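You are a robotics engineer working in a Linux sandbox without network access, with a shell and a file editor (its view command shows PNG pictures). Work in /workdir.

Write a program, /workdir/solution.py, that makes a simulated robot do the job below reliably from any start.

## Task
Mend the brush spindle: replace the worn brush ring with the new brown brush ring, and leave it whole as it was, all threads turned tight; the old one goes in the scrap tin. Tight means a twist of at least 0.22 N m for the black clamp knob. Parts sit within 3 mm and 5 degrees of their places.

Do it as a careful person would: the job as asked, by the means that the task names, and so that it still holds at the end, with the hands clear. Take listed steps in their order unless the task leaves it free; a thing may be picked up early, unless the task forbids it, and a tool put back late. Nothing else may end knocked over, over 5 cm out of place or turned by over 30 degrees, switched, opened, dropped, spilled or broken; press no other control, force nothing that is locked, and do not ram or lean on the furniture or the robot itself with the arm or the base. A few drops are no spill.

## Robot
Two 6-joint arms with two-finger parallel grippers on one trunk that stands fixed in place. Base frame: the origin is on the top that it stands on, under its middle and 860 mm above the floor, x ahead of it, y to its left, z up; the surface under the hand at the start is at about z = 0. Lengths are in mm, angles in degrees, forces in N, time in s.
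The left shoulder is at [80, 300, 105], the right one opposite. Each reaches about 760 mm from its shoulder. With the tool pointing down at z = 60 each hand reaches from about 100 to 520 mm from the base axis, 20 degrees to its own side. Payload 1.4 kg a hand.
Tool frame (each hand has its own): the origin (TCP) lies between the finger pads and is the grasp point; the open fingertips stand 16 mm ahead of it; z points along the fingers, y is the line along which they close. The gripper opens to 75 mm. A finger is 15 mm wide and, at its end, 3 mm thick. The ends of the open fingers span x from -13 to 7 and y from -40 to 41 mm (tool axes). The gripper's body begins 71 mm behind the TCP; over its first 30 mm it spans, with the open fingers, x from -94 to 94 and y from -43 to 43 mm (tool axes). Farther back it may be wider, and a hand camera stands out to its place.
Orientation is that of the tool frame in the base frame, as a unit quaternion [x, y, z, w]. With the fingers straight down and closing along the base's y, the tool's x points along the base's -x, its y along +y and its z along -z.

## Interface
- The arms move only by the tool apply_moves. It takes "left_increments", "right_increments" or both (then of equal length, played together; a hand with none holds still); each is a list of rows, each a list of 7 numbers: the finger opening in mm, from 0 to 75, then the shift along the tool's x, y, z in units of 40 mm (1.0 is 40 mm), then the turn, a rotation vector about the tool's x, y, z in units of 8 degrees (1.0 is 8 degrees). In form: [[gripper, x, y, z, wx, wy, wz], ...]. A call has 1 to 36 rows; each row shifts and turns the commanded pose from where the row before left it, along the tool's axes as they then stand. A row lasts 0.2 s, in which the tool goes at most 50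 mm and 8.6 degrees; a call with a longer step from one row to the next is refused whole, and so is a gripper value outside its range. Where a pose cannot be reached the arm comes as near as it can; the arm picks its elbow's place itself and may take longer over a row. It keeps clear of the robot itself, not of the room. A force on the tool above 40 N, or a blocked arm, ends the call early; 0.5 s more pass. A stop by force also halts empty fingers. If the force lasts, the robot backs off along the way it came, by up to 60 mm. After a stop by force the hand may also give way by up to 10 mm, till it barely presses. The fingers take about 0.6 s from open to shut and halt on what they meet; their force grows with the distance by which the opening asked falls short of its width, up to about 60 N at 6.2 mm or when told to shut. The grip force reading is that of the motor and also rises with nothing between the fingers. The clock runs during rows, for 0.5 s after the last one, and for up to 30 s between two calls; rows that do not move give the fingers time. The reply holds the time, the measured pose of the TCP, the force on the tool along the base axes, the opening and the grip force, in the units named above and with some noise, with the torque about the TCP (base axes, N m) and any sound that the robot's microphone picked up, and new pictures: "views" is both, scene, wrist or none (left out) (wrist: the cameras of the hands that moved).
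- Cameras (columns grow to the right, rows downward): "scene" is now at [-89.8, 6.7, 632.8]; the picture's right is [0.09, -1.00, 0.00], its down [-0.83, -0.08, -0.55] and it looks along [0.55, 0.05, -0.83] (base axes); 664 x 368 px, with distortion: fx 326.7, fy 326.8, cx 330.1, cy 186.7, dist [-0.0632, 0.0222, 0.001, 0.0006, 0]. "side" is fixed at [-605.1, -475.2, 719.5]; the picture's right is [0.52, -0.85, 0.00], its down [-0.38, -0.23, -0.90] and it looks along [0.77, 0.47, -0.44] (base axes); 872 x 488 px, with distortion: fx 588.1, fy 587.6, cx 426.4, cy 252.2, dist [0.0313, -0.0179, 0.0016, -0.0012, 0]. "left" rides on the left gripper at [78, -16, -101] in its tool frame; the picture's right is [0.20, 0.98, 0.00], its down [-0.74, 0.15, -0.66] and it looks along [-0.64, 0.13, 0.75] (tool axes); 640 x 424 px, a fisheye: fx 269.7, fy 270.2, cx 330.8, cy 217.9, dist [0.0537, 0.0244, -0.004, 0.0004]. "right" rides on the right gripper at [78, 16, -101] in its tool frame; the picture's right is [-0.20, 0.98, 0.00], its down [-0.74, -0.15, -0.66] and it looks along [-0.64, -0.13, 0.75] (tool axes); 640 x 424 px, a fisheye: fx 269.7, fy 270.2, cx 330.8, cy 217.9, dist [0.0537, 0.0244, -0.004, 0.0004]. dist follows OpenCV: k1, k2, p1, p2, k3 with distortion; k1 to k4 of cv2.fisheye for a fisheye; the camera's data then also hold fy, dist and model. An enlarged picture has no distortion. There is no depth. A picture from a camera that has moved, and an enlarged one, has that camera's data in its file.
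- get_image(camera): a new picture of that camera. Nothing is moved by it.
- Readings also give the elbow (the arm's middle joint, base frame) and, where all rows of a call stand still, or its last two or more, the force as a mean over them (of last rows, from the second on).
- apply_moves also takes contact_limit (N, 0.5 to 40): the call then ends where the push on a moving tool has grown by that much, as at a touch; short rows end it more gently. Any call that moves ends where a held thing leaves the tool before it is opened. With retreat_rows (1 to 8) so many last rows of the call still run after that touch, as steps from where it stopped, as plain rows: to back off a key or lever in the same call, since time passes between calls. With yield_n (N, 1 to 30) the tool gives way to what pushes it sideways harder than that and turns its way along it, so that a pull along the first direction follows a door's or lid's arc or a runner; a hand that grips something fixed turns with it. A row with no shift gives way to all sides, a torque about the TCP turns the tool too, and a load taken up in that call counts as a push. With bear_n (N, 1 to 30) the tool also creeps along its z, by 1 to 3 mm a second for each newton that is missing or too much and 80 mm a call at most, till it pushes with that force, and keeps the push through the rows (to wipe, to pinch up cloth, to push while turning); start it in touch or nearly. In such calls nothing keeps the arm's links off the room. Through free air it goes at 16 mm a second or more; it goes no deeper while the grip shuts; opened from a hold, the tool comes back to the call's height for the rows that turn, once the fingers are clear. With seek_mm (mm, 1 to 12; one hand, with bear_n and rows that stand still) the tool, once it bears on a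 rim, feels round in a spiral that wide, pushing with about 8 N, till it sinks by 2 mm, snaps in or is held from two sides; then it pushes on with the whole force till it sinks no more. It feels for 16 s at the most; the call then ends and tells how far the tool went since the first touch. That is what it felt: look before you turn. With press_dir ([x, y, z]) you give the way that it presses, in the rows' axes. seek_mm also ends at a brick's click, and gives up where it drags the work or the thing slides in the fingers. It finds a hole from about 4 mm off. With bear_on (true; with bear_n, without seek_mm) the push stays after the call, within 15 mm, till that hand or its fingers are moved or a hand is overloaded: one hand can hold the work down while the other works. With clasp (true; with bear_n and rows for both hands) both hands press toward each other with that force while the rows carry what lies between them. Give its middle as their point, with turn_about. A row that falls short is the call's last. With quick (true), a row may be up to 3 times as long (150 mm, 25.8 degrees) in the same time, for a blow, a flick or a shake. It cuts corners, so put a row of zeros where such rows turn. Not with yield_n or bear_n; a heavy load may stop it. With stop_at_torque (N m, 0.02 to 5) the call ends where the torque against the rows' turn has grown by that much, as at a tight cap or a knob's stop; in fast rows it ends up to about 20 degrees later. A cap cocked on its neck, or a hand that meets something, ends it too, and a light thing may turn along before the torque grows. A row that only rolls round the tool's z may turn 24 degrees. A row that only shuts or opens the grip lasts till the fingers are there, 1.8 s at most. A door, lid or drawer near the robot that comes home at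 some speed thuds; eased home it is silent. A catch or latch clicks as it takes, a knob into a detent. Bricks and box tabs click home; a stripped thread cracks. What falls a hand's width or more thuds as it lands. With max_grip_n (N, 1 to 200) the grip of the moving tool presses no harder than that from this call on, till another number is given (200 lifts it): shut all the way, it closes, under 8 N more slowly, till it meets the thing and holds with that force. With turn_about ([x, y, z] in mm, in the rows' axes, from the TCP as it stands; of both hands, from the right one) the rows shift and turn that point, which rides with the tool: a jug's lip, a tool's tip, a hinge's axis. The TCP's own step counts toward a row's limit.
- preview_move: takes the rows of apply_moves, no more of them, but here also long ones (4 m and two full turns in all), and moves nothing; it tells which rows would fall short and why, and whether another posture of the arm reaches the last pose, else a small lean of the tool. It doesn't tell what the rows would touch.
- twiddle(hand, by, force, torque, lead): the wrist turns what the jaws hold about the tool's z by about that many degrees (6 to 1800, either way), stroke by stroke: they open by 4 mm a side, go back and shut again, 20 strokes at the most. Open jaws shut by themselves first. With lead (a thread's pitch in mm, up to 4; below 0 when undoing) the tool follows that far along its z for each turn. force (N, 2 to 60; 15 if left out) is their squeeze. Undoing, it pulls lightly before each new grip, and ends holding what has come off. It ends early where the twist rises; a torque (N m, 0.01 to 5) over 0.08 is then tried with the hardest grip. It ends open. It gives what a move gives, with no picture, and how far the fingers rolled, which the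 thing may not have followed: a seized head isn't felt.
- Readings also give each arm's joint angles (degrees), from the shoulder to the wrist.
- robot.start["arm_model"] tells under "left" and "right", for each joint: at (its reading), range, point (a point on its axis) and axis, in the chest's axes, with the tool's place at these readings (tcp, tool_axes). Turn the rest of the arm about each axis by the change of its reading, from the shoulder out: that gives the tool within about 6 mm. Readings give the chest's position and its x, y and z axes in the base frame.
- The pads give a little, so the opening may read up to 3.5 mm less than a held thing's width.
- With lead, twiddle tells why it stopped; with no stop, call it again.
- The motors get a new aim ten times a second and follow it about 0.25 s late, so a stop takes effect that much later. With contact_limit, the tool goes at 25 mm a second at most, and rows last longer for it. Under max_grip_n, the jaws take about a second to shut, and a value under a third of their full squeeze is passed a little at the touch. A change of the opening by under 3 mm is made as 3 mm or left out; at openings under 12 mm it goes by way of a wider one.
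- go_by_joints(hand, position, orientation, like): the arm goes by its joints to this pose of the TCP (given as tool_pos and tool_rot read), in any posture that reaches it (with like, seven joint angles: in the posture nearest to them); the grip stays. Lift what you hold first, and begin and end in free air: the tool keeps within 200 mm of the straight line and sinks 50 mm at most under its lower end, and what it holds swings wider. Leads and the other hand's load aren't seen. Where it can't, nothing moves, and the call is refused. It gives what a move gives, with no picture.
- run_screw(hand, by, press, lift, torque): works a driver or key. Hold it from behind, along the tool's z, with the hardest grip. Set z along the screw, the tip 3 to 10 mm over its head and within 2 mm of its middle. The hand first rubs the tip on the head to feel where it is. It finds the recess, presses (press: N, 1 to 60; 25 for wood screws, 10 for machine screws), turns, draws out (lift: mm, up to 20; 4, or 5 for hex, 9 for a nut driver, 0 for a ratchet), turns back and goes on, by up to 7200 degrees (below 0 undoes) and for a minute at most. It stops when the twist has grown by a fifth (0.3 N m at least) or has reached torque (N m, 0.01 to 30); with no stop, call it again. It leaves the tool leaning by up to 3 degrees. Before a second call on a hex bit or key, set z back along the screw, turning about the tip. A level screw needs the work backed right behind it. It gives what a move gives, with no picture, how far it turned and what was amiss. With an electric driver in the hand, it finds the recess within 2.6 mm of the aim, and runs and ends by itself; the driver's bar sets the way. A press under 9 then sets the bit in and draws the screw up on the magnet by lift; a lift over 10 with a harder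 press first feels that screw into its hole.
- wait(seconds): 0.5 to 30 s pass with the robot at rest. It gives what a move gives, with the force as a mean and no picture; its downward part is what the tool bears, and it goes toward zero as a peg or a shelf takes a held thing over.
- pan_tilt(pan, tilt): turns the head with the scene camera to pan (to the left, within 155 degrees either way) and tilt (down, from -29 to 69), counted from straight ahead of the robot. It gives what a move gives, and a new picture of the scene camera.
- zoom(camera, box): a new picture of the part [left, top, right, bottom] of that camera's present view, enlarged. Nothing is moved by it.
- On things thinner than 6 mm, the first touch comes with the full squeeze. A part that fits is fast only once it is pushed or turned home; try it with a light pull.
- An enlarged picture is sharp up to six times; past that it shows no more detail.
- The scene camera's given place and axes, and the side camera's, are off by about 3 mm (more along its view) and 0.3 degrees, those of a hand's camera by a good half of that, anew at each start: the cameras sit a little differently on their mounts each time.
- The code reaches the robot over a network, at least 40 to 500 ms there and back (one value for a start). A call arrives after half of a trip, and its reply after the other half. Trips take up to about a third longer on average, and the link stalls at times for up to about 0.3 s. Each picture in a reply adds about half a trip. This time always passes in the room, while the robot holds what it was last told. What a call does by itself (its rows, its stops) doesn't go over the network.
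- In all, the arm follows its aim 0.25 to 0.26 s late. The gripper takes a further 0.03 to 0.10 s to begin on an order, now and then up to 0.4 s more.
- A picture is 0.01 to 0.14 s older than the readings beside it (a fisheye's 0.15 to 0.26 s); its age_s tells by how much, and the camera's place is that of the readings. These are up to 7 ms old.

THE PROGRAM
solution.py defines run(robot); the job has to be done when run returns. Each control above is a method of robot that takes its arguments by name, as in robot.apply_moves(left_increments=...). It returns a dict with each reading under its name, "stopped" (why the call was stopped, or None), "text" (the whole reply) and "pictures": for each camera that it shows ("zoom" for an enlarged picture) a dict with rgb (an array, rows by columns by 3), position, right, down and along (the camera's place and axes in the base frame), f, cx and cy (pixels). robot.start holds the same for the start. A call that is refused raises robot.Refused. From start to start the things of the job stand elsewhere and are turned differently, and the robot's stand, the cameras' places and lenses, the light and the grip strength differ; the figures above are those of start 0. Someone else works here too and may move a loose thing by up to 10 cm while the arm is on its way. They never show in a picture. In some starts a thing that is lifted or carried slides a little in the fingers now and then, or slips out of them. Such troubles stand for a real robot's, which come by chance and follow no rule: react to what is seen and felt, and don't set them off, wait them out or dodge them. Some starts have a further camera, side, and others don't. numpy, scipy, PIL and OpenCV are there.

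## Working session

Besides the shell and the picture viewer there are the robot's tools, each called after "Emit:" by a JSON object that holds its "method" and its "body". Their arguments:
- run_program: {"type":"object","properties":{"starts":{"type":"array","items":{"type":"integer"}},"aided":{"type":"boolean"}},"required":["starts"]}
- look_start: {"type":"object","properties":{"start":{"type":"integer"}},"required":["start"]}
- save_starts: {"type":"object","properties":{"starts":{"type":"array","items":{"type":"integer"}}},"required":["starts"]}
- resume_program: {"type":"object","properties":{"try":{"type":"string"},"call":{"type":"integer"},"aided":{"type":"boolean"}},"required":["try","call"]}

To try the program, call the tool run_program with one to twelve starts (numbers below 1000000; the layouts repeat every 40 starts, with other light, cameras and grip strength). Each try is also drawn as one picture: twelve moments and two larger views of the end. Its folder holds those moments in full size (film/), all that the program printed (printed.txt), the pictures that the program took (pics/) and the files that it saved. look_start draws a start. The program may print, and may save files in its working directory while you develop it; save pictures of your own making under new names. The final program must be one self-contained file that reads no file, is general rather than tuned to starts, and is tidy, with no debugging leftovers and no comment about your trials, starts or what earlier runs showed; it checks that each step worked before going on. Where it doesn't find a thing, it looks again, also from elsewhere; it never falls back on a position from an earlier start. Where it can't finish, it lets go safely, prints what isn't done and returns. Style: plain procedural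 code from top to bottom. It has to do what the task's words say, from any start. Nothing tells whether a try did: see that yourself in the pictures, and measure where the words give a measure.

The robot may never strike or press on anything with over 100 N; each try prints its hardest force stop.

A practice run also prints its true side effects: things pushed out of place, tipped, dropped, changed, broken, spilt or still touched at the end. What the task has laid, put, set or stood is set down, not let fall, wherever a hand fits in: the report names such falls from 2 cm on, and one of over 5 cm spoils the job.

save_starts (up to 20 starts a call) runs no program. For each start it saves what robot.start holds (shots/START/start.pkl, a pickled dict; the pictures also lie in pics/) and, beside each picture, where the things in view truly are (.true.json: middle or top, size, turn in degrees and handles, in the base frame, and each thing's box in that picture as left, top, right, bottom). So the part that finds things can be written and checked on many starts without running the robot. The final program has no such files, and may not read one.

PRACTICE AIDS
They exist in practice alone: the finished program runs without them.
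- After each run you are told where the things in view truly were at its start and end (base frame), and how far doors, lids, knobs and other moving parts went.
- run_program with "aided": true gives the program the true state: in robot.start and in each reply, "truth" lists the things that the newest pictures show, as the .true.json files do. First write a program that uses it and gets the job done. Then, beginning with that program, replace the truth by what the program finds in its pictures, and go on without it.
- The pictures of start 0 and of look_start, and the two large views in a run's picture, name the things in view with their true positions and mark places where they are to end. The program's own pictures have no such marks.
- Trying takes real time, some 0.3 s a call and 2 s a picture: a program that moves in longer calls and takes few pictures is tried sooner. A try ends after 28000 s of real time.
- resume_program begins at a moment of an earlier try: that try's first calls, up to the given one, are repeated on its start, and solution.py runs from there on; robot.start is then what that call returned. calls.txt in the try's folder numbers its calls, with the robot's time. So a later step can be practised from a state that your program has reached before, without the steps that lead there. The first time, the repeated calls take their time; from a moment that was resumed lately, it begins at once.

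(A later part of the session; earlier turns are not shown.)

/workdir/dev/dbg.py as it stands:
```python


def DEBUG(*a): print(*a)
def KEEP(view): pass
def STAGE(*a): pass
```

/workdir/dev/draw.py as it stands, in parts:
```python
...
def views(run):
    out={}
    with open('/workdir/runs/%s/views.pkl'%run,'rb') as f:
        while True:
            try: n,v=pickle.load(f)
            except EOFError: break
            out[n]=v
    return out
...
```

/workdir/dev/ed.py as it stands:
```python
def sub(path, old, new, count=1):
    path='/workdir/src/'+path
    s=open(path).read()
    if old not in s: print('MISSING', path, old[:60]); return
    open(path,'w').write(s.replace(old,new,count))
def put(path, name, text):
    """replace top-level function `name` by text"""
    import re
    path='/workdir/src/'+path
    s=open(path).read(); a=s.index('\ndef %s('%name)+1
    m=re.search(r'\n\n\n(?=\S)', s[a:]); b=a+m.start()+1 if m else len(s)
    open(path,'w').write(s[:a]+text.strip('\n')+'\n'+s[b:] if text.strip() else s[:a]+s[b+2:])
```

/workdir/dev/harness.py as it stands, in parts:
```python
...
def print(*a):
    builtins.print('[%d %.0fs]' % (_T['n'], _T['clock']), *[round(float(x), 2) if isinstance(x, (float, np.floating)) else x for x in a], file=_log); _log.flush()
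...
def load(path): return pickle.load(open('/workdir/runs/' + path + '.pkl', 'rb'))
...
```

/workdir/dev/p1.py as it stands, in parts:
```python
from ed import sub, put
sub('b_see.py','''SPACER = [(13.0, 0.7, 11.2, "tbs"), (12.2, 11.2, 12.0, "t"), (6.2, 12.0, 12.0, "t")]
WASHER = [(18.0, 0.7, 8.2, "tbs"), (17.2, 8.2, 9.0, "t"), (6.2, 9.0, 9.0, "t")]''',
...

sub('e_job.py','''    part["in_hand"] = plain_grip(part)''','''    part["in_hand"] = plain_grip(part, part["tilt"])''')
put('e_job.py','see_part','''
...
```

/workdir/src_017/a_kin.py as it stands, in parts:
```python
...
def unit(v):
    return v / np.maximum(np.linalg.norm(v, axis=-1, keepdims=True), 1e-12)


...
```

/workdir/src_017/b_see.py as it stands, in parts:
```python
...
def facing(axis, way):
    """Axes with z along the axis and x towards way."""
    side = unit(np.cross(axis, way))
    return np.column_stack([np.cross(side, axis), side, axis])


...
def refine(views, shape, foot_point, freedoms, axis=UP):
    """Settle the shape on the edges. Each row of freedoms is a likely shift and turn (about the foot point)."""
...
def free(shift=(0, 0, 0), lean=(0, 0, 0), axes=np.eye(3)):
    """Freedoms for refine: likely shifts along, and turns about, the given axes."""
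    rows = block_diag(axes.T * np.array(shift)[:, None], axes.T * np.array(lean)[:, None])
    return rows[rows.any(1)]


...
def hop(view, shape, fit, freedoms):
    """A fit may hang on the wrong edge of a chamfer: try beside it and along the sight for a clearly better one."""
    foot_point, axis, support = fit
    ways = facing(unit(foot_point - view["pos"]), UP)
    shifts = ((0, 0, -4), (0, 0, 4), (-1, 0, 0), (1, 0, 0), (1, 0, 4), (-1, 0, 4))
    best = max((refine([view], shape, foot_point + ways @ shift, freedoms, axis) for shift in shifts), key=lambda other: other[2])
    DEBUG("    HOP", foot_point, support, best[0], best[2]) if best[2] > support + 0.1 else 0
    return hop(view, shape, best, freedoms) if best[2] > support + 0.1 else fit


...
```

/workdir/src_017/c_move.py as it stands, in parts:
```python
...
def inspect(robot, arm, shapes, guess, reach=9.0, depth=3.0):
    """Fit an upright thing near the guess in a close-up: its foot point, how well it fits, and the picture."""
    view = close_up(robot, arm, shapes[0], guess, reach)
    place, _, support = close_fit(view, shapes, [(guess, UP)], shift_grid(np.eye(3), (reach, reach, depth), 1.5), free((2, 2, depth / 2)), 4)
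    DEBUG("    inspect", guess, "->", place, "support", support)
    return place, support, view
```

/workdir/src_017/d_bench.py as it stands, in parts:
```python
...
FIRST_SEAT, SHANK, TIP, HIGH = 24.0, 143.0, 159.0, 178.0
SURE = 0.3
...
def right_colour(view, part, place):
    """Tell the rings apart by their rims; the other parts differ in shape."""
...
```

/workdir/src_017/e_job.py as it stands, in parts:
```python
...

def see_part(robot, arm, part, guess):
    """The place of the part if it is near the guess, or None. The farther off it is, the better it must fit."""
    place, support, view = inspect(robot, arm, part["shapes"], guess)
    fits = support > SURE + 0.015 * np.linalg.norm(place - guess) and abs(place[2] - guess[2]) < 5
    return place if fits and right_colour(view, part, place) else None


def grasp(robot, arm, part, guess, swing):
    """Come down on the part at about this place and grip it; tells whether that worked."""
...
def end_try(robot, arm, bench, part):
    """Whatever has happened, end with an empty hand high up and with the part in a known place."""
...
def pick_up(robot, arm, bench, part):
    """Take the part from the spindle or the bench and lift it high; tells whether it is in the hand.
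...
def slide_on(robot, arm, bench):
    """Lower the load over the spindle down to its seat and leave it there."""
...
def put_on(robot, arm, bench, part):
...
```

```bash
cd /workdir; cat dev/e5.py | head -30; grep STAGE runs/017_start33/log.txt | cut -c1-60; cd dev; python3 - <<'E'
from ed import *
put('e_job.py','see_part','''
def see_part(robot, arm, part, guess):
    """The place of the part if it is near the guess, or None. On the spindle it must also be at the right height."""
    place, support, view = inspect(robot, arm, part["shapes"], guess)
    fits = support > SURE + 0.015 * np.linalg.norm(place - guess)
    seated = guess[2] < FIRST_SEAT - 4 or abs(place[2] - guess[2]) < 5
    return place if fits and seated and right_colour(view, part, place) else None
''')
E
cd ..; python3 - <<'E'
import sys; sys.path.insert(0,'dev')
import numpy as np, S, draw
np.set_printoptions(precision=1,suppress=True,linewidth=200)
V=draw.views('017_start24')
for n,p in ((689,[402.67,121.59,6.52]),(690,[402.36,121.74,7.01]),(704,[402.45,121.72,7.02])):
    v=draw.dec(V[n]); p=np.array(p); ways=S.facing(S.unit(p-v['pos']),S.UP); fr=S.free((2,2,2.25))
    print(n,[(s,round(S.refine([v],S.WASHER,p+ways@s,fr)[2],2)) for s in ((0,0,0),(0,0,4),(1,0,4),(-1,0,4),(0,0,8),(.5,0,8),(-.5,0,8),(0,0,11))])
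E
```

```text
def experiment(robot):
    arms = {hand: new_arm(robot.start, hand) for hand in ("left", "right")}
    print('limits', arms['right']['limits'])
    arm = arms['right']
    first = True
    for az, tilt, z, swing in ((30, 50, 38, 0), (30, 44, 20, 0), (30, 44, 20, 30), (60, 44, 20, -30), (30, 33, 40, 0), (30, 25, 20, 0), (30, 12, 20, 0), (30, 25, 195, 0), (30, 44, 195, 0), (80, 44, 20, 0), (80, 25, 20, 0)):
        out = []
        for reach in (120, 160, 200, 220, 240, 260, 280, 300, 400, 500, 560):
            pos, rot = arm['foot'] + reach * heading(az) + z * UP, hand_axes(az + swing, tilt)
            p0, r0 = arm['aim']
            rows = [[75, *(r0.T @ (pos - p0) / 40), *(r0.T @ turn_between(r0, rot) / 8)]]
            r = robot.preview_move(right_increments=np.array(rows).tolist())
            if first: print(r.keys(), r['text']); first = False
            q, miss = solve_joints(arm, pos, rot)
            t = r['text']
            out.append('%d:%s/%.0f%s' % (reach, 'B' if 'body' in t else 'X' if 'short by' in t else 'ok', q[2], '!' if miss > 1 else ''))
        print(az, tilt, z, swing, ' '.join(out))
    print(t)
    worn = new_part("worn ring", [BRUSH], 32, 22, 50, "left")
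    between = [new_part("lower spacer", [SPACER], 26, 3, 44, "right"), new_part("black ring", [BRUSH], 32, 22, 33, "right"),
               new_part("upper spacer", [SPACER], 26, 3, 30, "right"), new_part("felt ring", [FELT], 32, 22, 30, "right"),
               new_part("washer", [WASHER], 36, 2, 25, "left")]
    knob = new_part("clamp knob", KNOBS, 36, 4, 12, "left")
    bench = {"stand": None, "tin": np.array([340, 225, 0.]), "stack": [worn, *between, knob], "loose": [], "lanes": []}
    arm = arms['left']; survey(robot, arm, bench)
    knob["place"] = free_seat(bench) - knob["height"] * UP
    def state(tag):
        r = robot.get_image(camera='left'); T = {t['name']: t for t in r['truth']}
        k = [t for n, t in T.items() if 'clamp' in n]; s = [t for n, t in T.items() if 'stand' in n]
        print(tag, 'swing %.1f' % swing_of(arm, knob['place']), 'Mz', arm['reply']['left_moment'][2], 'F', arm['reply']['left_contact_force'], 'knob', k and (k[0].get('yaw'), k[0]['centre']), 'stand', s and (s[0].get('yaw'), s[0]['centre']), arm['reply']['stopped'])
[88 112s] === STAGE found real 228
[231 382s] === STAGE off washer real 1228
[270 421s] === STAGE off felt ring real 1298
[309 463s] === STAGE off upper spacer real 1382
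[349 506s] === STAGE off black ring real 1458
[385 550s] === STAGE off lower spacer real 1538
[424 596s] === STAGE scrap real 1612
[462 646s] === STAGE on brown ring real 1701
[506 698s] === STAGE on lower spacer real 1790
[551 751s] === STAGE on black ring real 1877
[595 799s] === STAGE on upper spacer real 1960
[635 845s] === STAGE on felt ring real 2053
[679 893s] === STAGE on washer real 2140
[718 938s] === STAGE knob real 2230
[855 1211s] === STAGE done real 3124
689 [((0, 0, 0), np.float64(0.57)), ((0, 0, 4), np.float64(0.52)), ((1, 0, 4), np.float64(0.63)), ((-1, 0, 4), np.float64(0.52)), ((0, 0, 8), np.float64(0.67)), ((0.5, 0, 8), np.float64(0.67)), ((-0.5, 0, 8), np.float64(0.43)), ((0, 0, 11), np.float64(0.67))]
690 [((0, 0, 0), np.float64(0.57)), ((0, 0, 4), np.float64(0.52)), ((1, 0, 4), np.float64(0.61)), ((-1, 0, 4), np.float64(0.53)), ((0, 0, 8), np.float64(0.66)), ((0.5, 0, 8), np.float64(0.66)), ((-0.5, 0, 8), np.float64(0.45)), ((0, 0, 11), np.float64(0.67))]
704 [((0, 0, 0), np.float64(0.56)), ((0, 0, 4), np.float64(0.52)), ((1, 0, 4), np.float64(0.63)), ((-1, 0, 4), np.float64(0.52)), ((0, 0, 8), np.float64(0.67)), ((0.5, 0, 8), np.float64(0.67)), ((-0.5, 0, 8), np.float64(0.44)), ((0, 0, 11), np.float64(0.67))]
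```

```bash
cd /workdir/dev; python3 - <<'E'
from ed import *
sub('b_see.py','shifts = ((0, 0, -4), (0, 0, 4), (-1, 0, 0),','shifts = ((0, 0, -4), (0, 0, 4), (0, 0, 8), (-1, 0, 0),')
E
cat > e6.py <<'E'
_swing = best_swing
def mend(robot, arms, bench, undone):
    global best_swing
    a, b, (worn, new, between, knob) = pickle.load(open('/workdir/dev/state_e6.pkl', 'rb'))
    arms.update(a); bench.update(b)
    names = {p['name']: p for p in [worn, new, *between, knob]}
    for g in ('stack', 'loose'): bench[g] = [names[p['name']] for p in bench[g]]
    for arm in arms.values(): arm['reply'] = robot.start
    arm = arms['right']; fails = [1]
    def best_swing(*a, **k):
        return None if fails and fails.pop() else _swing(*a, **k)
    print('TEST reduced tilt + moved stand')
    bench['stand'] = bench['stand'] + [55, -60, 0]
    put_on(robot, arm, bench, between[0])
    print('TEST stand moved after it was seen')
    part = between[1]
    assert pick_up(robot, arm, bench, part)
    real, count = find_stand, [0]
    def shifted(robot, arm, bench, maybe=None):
        real(robot, arm, bench, maybe); count[0] += 1
        if count[0] == 1: bench['stand'] = bench['stand'] + [70, -55, 0]
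    globals()['find_stand'] = shifted
    slide_on(robot, arm, bench); end_try(robot, arm, bench, part)
    print('TEST result', [p['name'] for p in bench['stack']])
    print('TEST give up')
    assert pick_up(robot, arm, bench, between[2])
    raise RuntimeError('test')
E
cp ../runs/017_start33/state_0506.pkl state_e6.pkl; cd ..; dev/build.sh dev/harness.py dev/e6.py; sed -n '505,507p' runs/017_start33/calls.txt
```

```text
505 697.0 s apply_moves
506 698.0 s apply_moves
507 698.1 s preview_move
```

Emit:
{"method": "resume_program", "body": {"try": "017_start33", "call": 506, "aided": true}}

```text
start 33: the program crashed; ended at 698 s after 0 calls; force stops 0; side effects: none; picture: runs/018_start33/film.png
truly, at the start (base frame, mm): polisher spindle stand middle [245.0, 125.0, 80.0], turned -90.0 degrees; brown brush ring middle [281.0, -162.0, 20.0], turned -96.0 degrees; red spacer middle [245.0, 125.0, 61.0], turned -90.0 degrees; black brush ring middle [245.0, 125.0, 82.0], turned -90.0 degrees; red spacer middle [245.0, 125.0, 104.0], turned -90.0 degrees; felt buffing ring middle [245.0, 125.0, 125.0], turned -90.0 degrees; steel clamp washer middle [245.0, 125.0, 145.0], turned -90.0 degrees; black clamp knob middle [245.0, 125.0, 160.0], turned -90.0 degrees; worn brush ring middle [245.0, 125.0, 40.0], turned -90.0 degrees; scrap top [290.0, 275.0, 4.0], turned -90.0 degrees; scrap tin middle [290.0, 275.0, 14.0], turned -90.0 degrees; peg jaw middle [512.0, -204.0, 9.0], turned to -0.0 degrees (shut 0.0, open 17.0); sprung peg middle [521.0, -201.0, 9.0], turned 93.0 degrees; laundry liquid bottle middle [570.0, 230.0, 104.0], turned -90.0 degrees; distilled water bottle middle [580.0, 340.0, 99.0], turned -100.0 degrees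; brush tray middle [281.0, -114.0, 7.0], turned -96.0 degrees
truly, at the end (base frame, mm): polisher spindle stand middle [245.0, 125.0, 80.0], turned -90.0 degrees; brown brush ring middle [245.0, 125.0, 40.0], turned -61.0 degrees; red spacer middle [382.0, -139.0, 10.0], turned -85.0 degrees; black brush ring middle [347.0, 41.0, 16.0], turned -106.0 degrees; red spacer middle [348.0, -100.0, 10.0], turned -120.0 degrees; felt buffing ring middle [243.0, -69.0, 20.0], turned -104.0 degrees; steel clamp washer middle [409.0, 282.0, 5.0], turned -46.0 degrees; black clamp knob middle [364.0, 168.0, 10.0], turned -87.0 degrees; worn brush ring middle [294.0, 279.0, 20.0], turned -45.0 degrees; scrap top [290.0, 275.0, 4.0], turned -90.0 degrees; scrap tin middle [290.0, 275.0, 14.0], turned -90.0 degrees; kitchen scale tare button middle [184.0, 385.0, 19.0], slid to -0.0 (shut 0.0, open 2.0); kitchen scale middle [270.0, 440.0, 9.0], turned -90.0 degrees; lid middle [570.0, 230.0, 201.0], turned -90.0 degrees; lid middle [580.0, 340.0, 191.0], turned -100.0 degrees; nail brush middle [470.0, 460.0, 18.0], turned 100.0 degrees
truly, parts that move: peg jaw turns from 0 (shut) to 17 (open) degrees: -0 at the start, -0 to -0 on the way, -0 at the end; peg jaw turns from 0 (shut) to 17 (open) degrees: -0 at the start, -0 to -0 on the way, -0 at the end; peg jaw turns from 0 (shut) to 17 (open) degrees: -0 at the start, -0 to -0 on the way, -0 at the end; peg jaw turns from 0 (shut) to 17 (open) degrees: -0 at the start, -0 to -0 on the way, -0 at the end; steam press heat dial turns from 0 (shut) to 270 (open) degrees: 0 at the start, 0 to 0 on the way, 0 at the end; peg jaw turns from 0 (shut) to 17 (open) degrees: -0 at the start, -0 to -0 on the way, -0 at the end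; kitchen scale tare button slides from 0 (shut) to 2 (open) mm: -0 at the start, -0 to -0 on the way, -0 at the end
Traceback (most recent call last):
  File "solution.py", line 1535, in run
    try: (globals().get('experiment') or _main)(Spy(robot))
         ~~~~~~~~~~~~~~~~~~~~~~~~~~~~~~~~~~~~~~^^^^^^^^^^^^
  File "solution.py", line 1480, in run
    arms = {hand: new_arm(robot.start, hand) for hand in ("left", "right")}
                  ~~~~~~~^^^^^^^^^^^^^^^^^^^
  File "solution.py", line 141, in new_arm
    model, lens = start["arm_model"][hand], start["pictures"][hand]
                                            ~~~~~~~~~~~~~~~~~^^^^^^
KeyError: 'left'

During handling of the above exception, another exception occurred:

Traceback (most recent call last):
  File "solution.py", line 1537, in run
    finally: print('wall', {k: round(v) for k, v in _T['wall'].items()}, 'cpu', time.process_time(), 'rss', __import__('resource').getrusage(0).ru_maxrss // 1000)
                                                    ~~^^^^^^^^
KeyError: 'wall'
```

```bash
cd /workdir; ls; cat dev/e6.py; cat dev/build.sh; wc -l src/*.py
```

```text
__pycache__
dev
pics
runs
shots
solution.py
src
src_013
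src_015
src_016
src_017
start0
view
_swing = best_swing
def mend(robot, arms, bench, undone):
    global best_swing
    a, b, (worn, new, between, knob) = pickle.load(open('/workdir/dev/state_e6.pkl', 'rb'))
    arms.update(a); bench.update(b)
    names = {p['name']: p for p in [worn, new, *between, knob]}
    for g in ('stack', 'loose'): bench[g] = [names[p['name']] for p in bench[g]]
    for arm in arms.values(): arm['reply'] = robot.start
    arm = arms['right']; fails = [1]
    def best_swing(*a, **k):
        return None if fails and fails.pop() else _swing(*a, **k)
    print('TEST reduced tilt + moved stand')
    bench['stand'] = bench['stand'] + [55, -60, 0]
    put_on(robot, arm, bench, between[0])
    print('TEST stand moved after it was seen')
    part = between[1]
    assert pick_up(robot, arm, bench, part)
    real, count = find_stand, [0]
    def shifted(robot, arm, bench, maybe=None):
        real(robot, arm, bench, maybe); count[0] += 1
        if count[0] == 1: bench['stand'] = bench['stand'] + [70, -55, 0]
    globals()['find_stand'] = shifted
    slide_on(robot, arm, bench); end_try(robot, arm, bench, part)
    print('TEST result', [p['name'] for p in bench['stack']])
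    print('TEST give up')
    assert pick_up(robot, arm, bench, between[2])
    raise RuntimeError('test')
#!/bin/bash
# builds dev/S.py (library for offline tests) and solution.py (library + optional extra files)
cd /workdir; cat src/*.py dev/dbg.py > dev/S.py; cat dev/S.py "$@" > solution.py; python3 -m py_compile solution.py
  352 src/a_kin.py
  249 src/b_see.py
  120 src/c_move.py
  273 src/d_bench.py
  272 src/e_job.py
  144 src/f_knob.py
   80 src/g_run.py
 1490 total
```

```bash
cd /workdir; cat src/g_run.py; cat src/e_job.py
```

```text
# ---------------------------------------------------------------- the job

def take_turn(robot, arms, hand):
    """Send the other arm out of the way; gives the arm that is to work."""
    for arm in arms.values():
        rest = polar_pose(arm, *REST)
        if arm["hand"] != hand and arm["map"] and np.linalg.norm(hand_pose(arm)[0] - rest[0]) > 20:
            rise(robot, arm)
            move(robot, arm, rest)
    return arms.get(hand)


def give_up(robot, arm, bench):
    """Leave what the hand still holds on a free spot, or else on whatever is below it."""
    if holding(arm) and not among(bench["stack"], arm["load"]):
        with suppress(RuntimeError):
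            set_down(robot, arm, bench, find_spots(robot, arm, bench, arm["load"]))
    if holding(arm):
        move(robot, arm, hand_for(arm, arm["load"], load_point(arm)))
        touch_down(robot, arm, -5, 4)
    if arm["load"]:
        let_go(robot, arm)


def mend(robot, arms, bench, undone):
    worn, new = new_part("worn ring", [BRUSH], 32, 22, 50, "left"), new_part("brown ring", [BRUSH], 32, 22, 50, "right")
    between = [new_part("lower spacer", [SPACER], 26, 3, 44, "right"), new_part("black ring", [BRUSH], 32, 22, 33, "right"),
               new_part("upper spacer", [SPACER], 26, 3, 30, "right"), new_part("felt ring", [FELT], 32, 22, 30, "right"),
               new_part("washer", [WASHER], 36, 2, 25, "left")]
    knob = new_part("clamp knob", KNOBS, 36, 4, 12, "left")
    bench["stack"] = [worn, *between, knob]

    arm = take_turn(robot, arms, worn["hand"])
    survey(robot, arm, bench)
    keep_room(robot, arm, bench, worn, find_tin(robot, arm, bench) + 4 * UP)
    arm = take_turn(robot, arms, new["hand"])
    survey(robot, arm, bench)
    book(bench, new, "loose", search(robot, arm, new["name"], new["shapes"], (bench["stand"] + polar_pose(arm, *REST)[0]) / 2, [2.0],
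                                     lambda view, place: right_colour(view, new, place)))
    keep_room(robot, arm, bench, new, new["place"])
    keep_room(robot, arm, bench, between[0], find_spots(robot, arm, bench, between[0])[0])
    STAGE("found", arms, bench, [worn, new, between, knob])

    knob["place"] = free_seat(bench) - knob["height"] * UP
    arm = take_turn(robot, arms, knob["hand"])
    choose_tilt(arm, bench, knob)
    put_aside(robot, arm, bench, knob, unscrew)
    for part in reversed(between):
        STAGE("off " + part["name"], arms, bench, [worn, new, between, knob])
        put_aside(robot, take_turn(robot, arms, part["hand"]), bench, part)
    STAGE("scrap", arms, bench, [worn, new, between, knob])
    scrap(robot, take_turn(robot, arms, worn["hand"]), bench, worn)
    bench["kept"] = {}
    undone.pop(0)

    for part in [new, *between]:
        STAGE("on " + part["name"], arms, bench, [worn, new, between, knob])
        put_on(robot, take_turn(robot, arms, part["hand"]), bench, part)
    undone.pop(0)

    STAGE("knob", arms, bench, [worn, new, between, knob])
    screw_on(robot, take_turn(robot, arms, knob["hand"]), bench, knob)
    STAGE("done", arms, bench, [worn, new, between, knob])
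    undone.pop(0)


def run(robot):
    arms = {hand: new_arm(robot.start, hand) for hand in ("left", "right")}
    bench = {"stand": None, "tin": None, "stack": [], "loose": [], "kept": {}}
    undone = ["worn ring in the scrap tin", "brown ring and the other parts on the spindle", "clamp knob tight"]
    try:
        mend(robot, arms, bench, undone)
        print("Done: the brown ring is on the spindle, the knob is tight and the worn ring is in the scrap tin.")
    except (RuntimeError, ValueError, robot.Refused) as trouble:
        print(f"Stopped: {trouble}. Not done: {'; '.join(undone)}.")
        for arm in arms.values():
            give_up(robot, arm, bench)
    take_turn(robot, arms, None)


# ---------------------------------------------------------------- picking up and setting down

TRIES = 5
GUARD = 15.0
STEEPEST = 52.0


def holding(arm):
    return arm["load"] is not None and -6 < opening(arm) - arm["load"]["width"] < 3


def rise(robot, arm):
    """Go straight up until the fingers and what they hold are above the spindle."""
    pos, rot = hand_pose(arm)
    lowest = load_point(arm)[2] if arm["load"] else pos[2] - 17
    if lowest < HIGH - 4:
        high = pos + (HIGH - lowest) * UP, rot
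        if move(robot, arm, high, bound=True, step=15) > 5:
            move(robot, arm, high, step=15)


def let_go(robot, arm):
    part, arm["load"] = arm["load"], None
    set_grip(robot, arm, part["width"] + 20)
    part["in_hand"] = plain_grip(part, part["tilt"])


def fit_load(view, part):
    """Foot point and axis of the gripped part in the tool's axes, and how well that fits. It may have slid and swung."""
    pos, rot = view["tool_pos"], view["tool_rot"]
    foot_point, axis = pos + rot @ part["in_hand"][0], rot @ part["in_hand"][1]
    axes, pivot = facing(axis, rot[:, 0]), foot_point + (part["hold"] + 4) * axis
    leans = [turn(angle * rot[:, 1]) for angle in (0, -5, 5, -10, 10, -16, 16, -23, 23)]
    poses = [(pivot + lean @ (foot_point - pivot), lean @ axis) for lean in leans]
    shifts = shift_grid(axes.T, (7.5, 1.5, 7.5), 1.5)
    point, direction, support = close_fit({**view, "load": None}, part["shapes"], poses, shifts, free((2, 1, 2), (1, 3, 0), axes), 16)
    DEBUG("    load", (point - foot_point) @ axes, "lean", np.degrees(np.cross(axis, direction)) @ axes, "support", support, "w", view["opening"])
    return (point - pos) @ rot, direction @ rot, support


def check_load(robot, arm):
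    """See how the part lies in the fingers now; tells whether it is still there."""
    if holding(arm):
        part = arm["load"]
        foot_point, axis, support = fit_load(close_up(robot, arm, part["shapes"][0], load_point(arm), 9), part)
        if support > SURE:
            part["in_hand"] = foot_point, axis
    return holding(arm)


def above(part):
    """The lift at which the open fingers are clear of the part and of its neighbours on the bench."""
    return max(part["height"] + 12 - part["hold"], 42 - part["hold"]) * UP


def see_part(robot, arm, part, guess):
    """The place of the part if it is near the guess, or None. On the spindle it must also be at the right height."""
    place, support, view = inspect(robot, arm, part["shapes"], guess)
    fits = support > SURE + 0.015 * np.linalg.norm(place - guess)
    seated = guess[2] < FIRST_SEAT - 4 or abs(place[2] - guess[2]) < 5
    return place if fits and seated and right_colour(view, part, place) else None


def grasp(robot, arm, part, guess, swing):
    """Come down on the part at about this place and grip it; tells whether that worked."""
    DEBUG("  grasp", part["name"], guess, swing)
    move(robot, arm, part["width"] + 20, hand_for(arm, part, guess * FLAT + (HIGH - part["hold"]) * UP, swing))
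    near = hand_for(arm, part, guess + above(part), swing)
    if near[0][2] < hand_pose(arm)[0][2] and move(robot, arm, near, step=12, contact_limit=GUARD) > 10:
        return False
    snapshot(robot, arm)
    place = see_part(robot, arm, part, guess)
    if place is None or not steer(robot, arm, *[hand_for(arm, part, place + lift * UP, swing) for lift in (10, 4, 0)]):
        return False
    pos, rot = hand_pose(arm)
    arm["load"], part["place"], part["in_hand"] = part, place, ((place - pos) @ rot * [1, 0, 1], UP @ rot)
    set_grip(robot, arm, 0)
    if not holding(arm):
        let_go(robot, arm)
    return arm["load"] is not None


def touch_down(robot, arm, lowest, give):
    """Lower the load in short steps until it has fallen `give` mm behind or is at the height `lowest`; gives its height."""
    start = height = load_point(arm)[2]
    sent = 0.0
    while height > lowest and sent - (start - height) < give and holding(arm) and nudge(robot, arm, -3 * UP):
        sent, height = sent + 3, load_point(arm)[2]
    behind = sent - (start - height)
    DEBUG("    touch", load_point(arm), "behind", behind, "F", arm["reply"][arm["hand"] + "_contact_force"])
    return height, behind


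def release(robot, arm, bench, behind, group, guess):
    """Ease the push, open the fingers, and book the part in this group if it is then seen near the guess."""
    part = arm["load"]
    nudge(robot, arm, max(behind - 1.5, 0) * UP)
    let_go(robot, arm)
    pos, rot = hand_pose(arm)
    move(robot, arm, (pos + above(part), rot), step=12)
    snapshot(robot, arm)
    place = see_part(robot, arm, part, guess)
    if place is not None:
        book(bench, part, group, place)


def set_down(robot, arm, bench, spots):
    """Stand the load on the first of these spots that proves free."""
    part = arm["load"]
    for spot in spots:
        swing = best_swing(robot, arm, bench, part, spot)
        DEBUG("  set down", part["name"], spot, swing)
        if swing is None:
            continue
        move(robot, arm, hand_for(arm, part, spot * FLAT + HIGH * UP, swing))
        clear = holding(arm) and move(robot, arm, hand_for(arm, part, spot * FLAT + 55 * UP, swing), step=20) < 10
        if not check_load(robot, arm):
            return
        if grip_tilt(part) > STEEPEST:
            part["in_hand"] = part["in_hand"][0], plain_grip(part, STEEPEST)[1]
        if clear and move(robot, arm, hand_for(arm, part, spot * FLAT + 13 * UP, swing), step=8, contact_limit=GUARD) < 7:
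            height, behind = touch_down(robot, arm, -6, 4)
            if holding(arm) and height < 9:
                return release(robot, arm, bench, behind, "loose", load_point(arm) * FLAT + 2 * UP)
        if not holding(arm):
            return
        rise(robot, arm)


def clear_hand(robot, arm):
    """Open fingers that have lost their load, and go up."""
    if arm["load"] and not holding(arm):
        DEBUG("  LOST", arm["load"]["name"])
        let_go(robot, arm)
    rise(robot, arm)


def locate(robot, arm, bench, part):
    """Find a part that isn't where it was thought to be: on the spindle, or anywhere on the bench."""
    find_stand(robot, arm, bench, part)
    for lift in (0, 6) if "knob" in part["name"] else (0,):
        place = see_part(robot, arm, part, free_seat(bench) + lift * UP)
        if place is not None:
            return book(bench, part, "stack", place)

    def accept(view, place):
        return right_colour(view, part, place) and all(np.linalg.norm(place - other["place"]) > 15 for other in bench["loose"])

    book(bench, part, "loose", search(robot, arm, part["name"], part["shapes"], part["place"], [2.0, 12.0], accept))


def end_try(robot, arm, bench, part):
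    """Whatever has happened, end with an empty hand high up and with the part in a known place."""
    clear_hand(robot, arm)
    for _ in range(2):
        if arm["load"]:
            set_down(robot, arm, bench, find_spots(robot, arm, bench, part))
            clear_hand(robot, arm)
    if arm["load"]:
        raise RuntimeError(f"there is no room to set the {part['name']} down")
    if not among(bench["stack"] + bench["loose"], part):
        locate(robot, arm, bench, part)


def pick_up(robot, arm, bench, part):
    """Take the part from the spindle or the bench and lift it high; tells whether it is in the hand.

    Where the hand has no room at the part's own tilt, it comes more from above.
    """
    threaded = among(bench["stack"], part)
    if threaded:
        find_stand(robot, arm, bench)
    book(bench, part, None, free_seat(bench) - part["height"] * UP if threaded else None)
    for tilt in (part["tilt"],) if threaded else (part["tilt"], 25, 12, 0):
        part["in_hand"] = plain_grip(part, tilt)
        swing = best_swing(robot, arm, bench, part, part["place"])
        if swing is not None:
            break
    if not grasp(robot, arm, part, part["place"], swing or 0):
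        return False
    if threaded:
        return draw_off(robot, arm, bench)
    rise(robot, arm)
    return holding(arm)


def draw_off(robot, arm, bench):
    """Slide the gripped part up and off the spindle."""
    pos, rot = hand_pose(arm)
    high = pos + (HIGH - load_point(arm)[2]) * UP, rot
    miss = move(robot, arm, high, bound=True, step=6, contact_limit=GUARD)
    DEBUG("    drawn", miss, "F", arm["reply"][arm["hand"] + "_contact_force"])
    if miss > 8 and holding(arm) and load_point(arm)[2] < TIP + 3:
        release(robot, arm, bench, touch_down(robot, arm, free_seat(bench)[2] - 3, 4)[1], "stack", free_seat(bench))
    return holding(arm)


# ---------------------------------------------------------------- onto the spindle

# Aims for the bore, ahead of the spindle's tip and beside it. The camera tells least about the way ahead.
PROBES = [(-0.5, 0), (-0.5, 0), (-2.5, 0), (1.5, 0), (-1.5, 1.5), (-1.5, -1.5)]


def hover(robot, arm, bench, swing, probe):
    """Bring the load's bore right over the spindle's tip; gives the aim, or None if the load is lost or askew."""
    part, shape = arm["load"], stack_shape(bench["stack"])
    move(robot, arm, hand_for(arm, part, bench["stand"] + HIGH * UP, swing), step=15)
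    snapshot(robot, arm)
    if not check_load(robot, arm) or askew(part):
        return None
    view = close_up(robot, arm, shape, bench["stand"], 6)
    axes = facing(UP, bench["stand"] - view["pos"])
    _, _, stand, _ = best_fit([view], [shape], [(bench["stand"], UP)], shift_grid(axes.T[1:2], [3], 0.5), 1.0)
    stand, _, support = refine([view], shape, stand, free((0.1, 2, 0), axes=axes))
    DEBUG("    hover", (stand - bench["stand"]) @ axes, support)
    if support > SURE:
        bench["stand"] = stand
    aim = bench["stand"] + axes[:, :2] @ probe
    steer(robot, arm, *[hand_for(arm, part, aim + (TIP + lift) * UP, swing) for lift in (12, 7, 3)], within=0.6)
    return aim if holding(arm) else None


def slide_on(robot, arm, bench):
    """Lower the load over the spindle down to its seat and leave it there."""
    part, seat = arm["load"], free_seat(bench)[2]
    for number, probe in enumerate(PROBES):
        if number % 3 == 0:
            find_stand(robot, arm, bench)
        if hover(robot, arm, bench, best_swing(robot, arm, bench, part, free_seat(bench)) or 0, probe) is None:
            return
        height, behind = touch_down(robot, arm, SHANK, 7)
        if height <= SHANK:
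            if height > seat + 9:
                nudge(robot, arm, (seat + 7 - height) * UP, step=6, contact_limit=GUARD)
            height, behind = touch_down(robot, arm, seat - 6, 4)
        if holding(arm) and seat - 6 < height < min(seat + 8, SHANK + 1):
            return release(robot, arm, bench, behind, "stack", free_seat(bench))
        if not (holding(arm) and draw_off(robot, arm, bench)):
            return


def put_on(robot, arm, bench, part):
    for _ in range(TRIES):
        if pick_up(robot, arm, bench, part) and not askew(part):
            slide_on(robot, arm, bench)
        end_try(robot, arm, bench, part)
        if among(bench["stack"], part):
            return
    raise RuntimeError(f"the {part['name']} can't be put on the spindle")


def put_aside(robot, arm, bench, part, take=pick_up):
    for _ in range(TRIES):
        spots = find_spots(robot, arm, bench, part)
        if take(robot, arm, bench, part):
            set_down(robot, arm, bench, spots)
        end_try(robot, arm, bench, part)
        if among(bench["loose"], part):
            return
    raise RuntimeError(f"the {part['name']} can't be taken off")


def scrap(robot, arm, bench, part):
    for _ in range(TRIES):
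        if pick_up(robot, arm, bench, part):
            set_down(robot, arm, bench, [find_tin(robot, arm, bench)])
        end_try(robot, arm, bench, part)
        if among(bench["loose"], part) and np.abs(part["place"] - find_tin(robot, arm, bench)).max() < 35:
            return
    raise RuntimeError(f"the {part['name']} can't be put in the tin")
```

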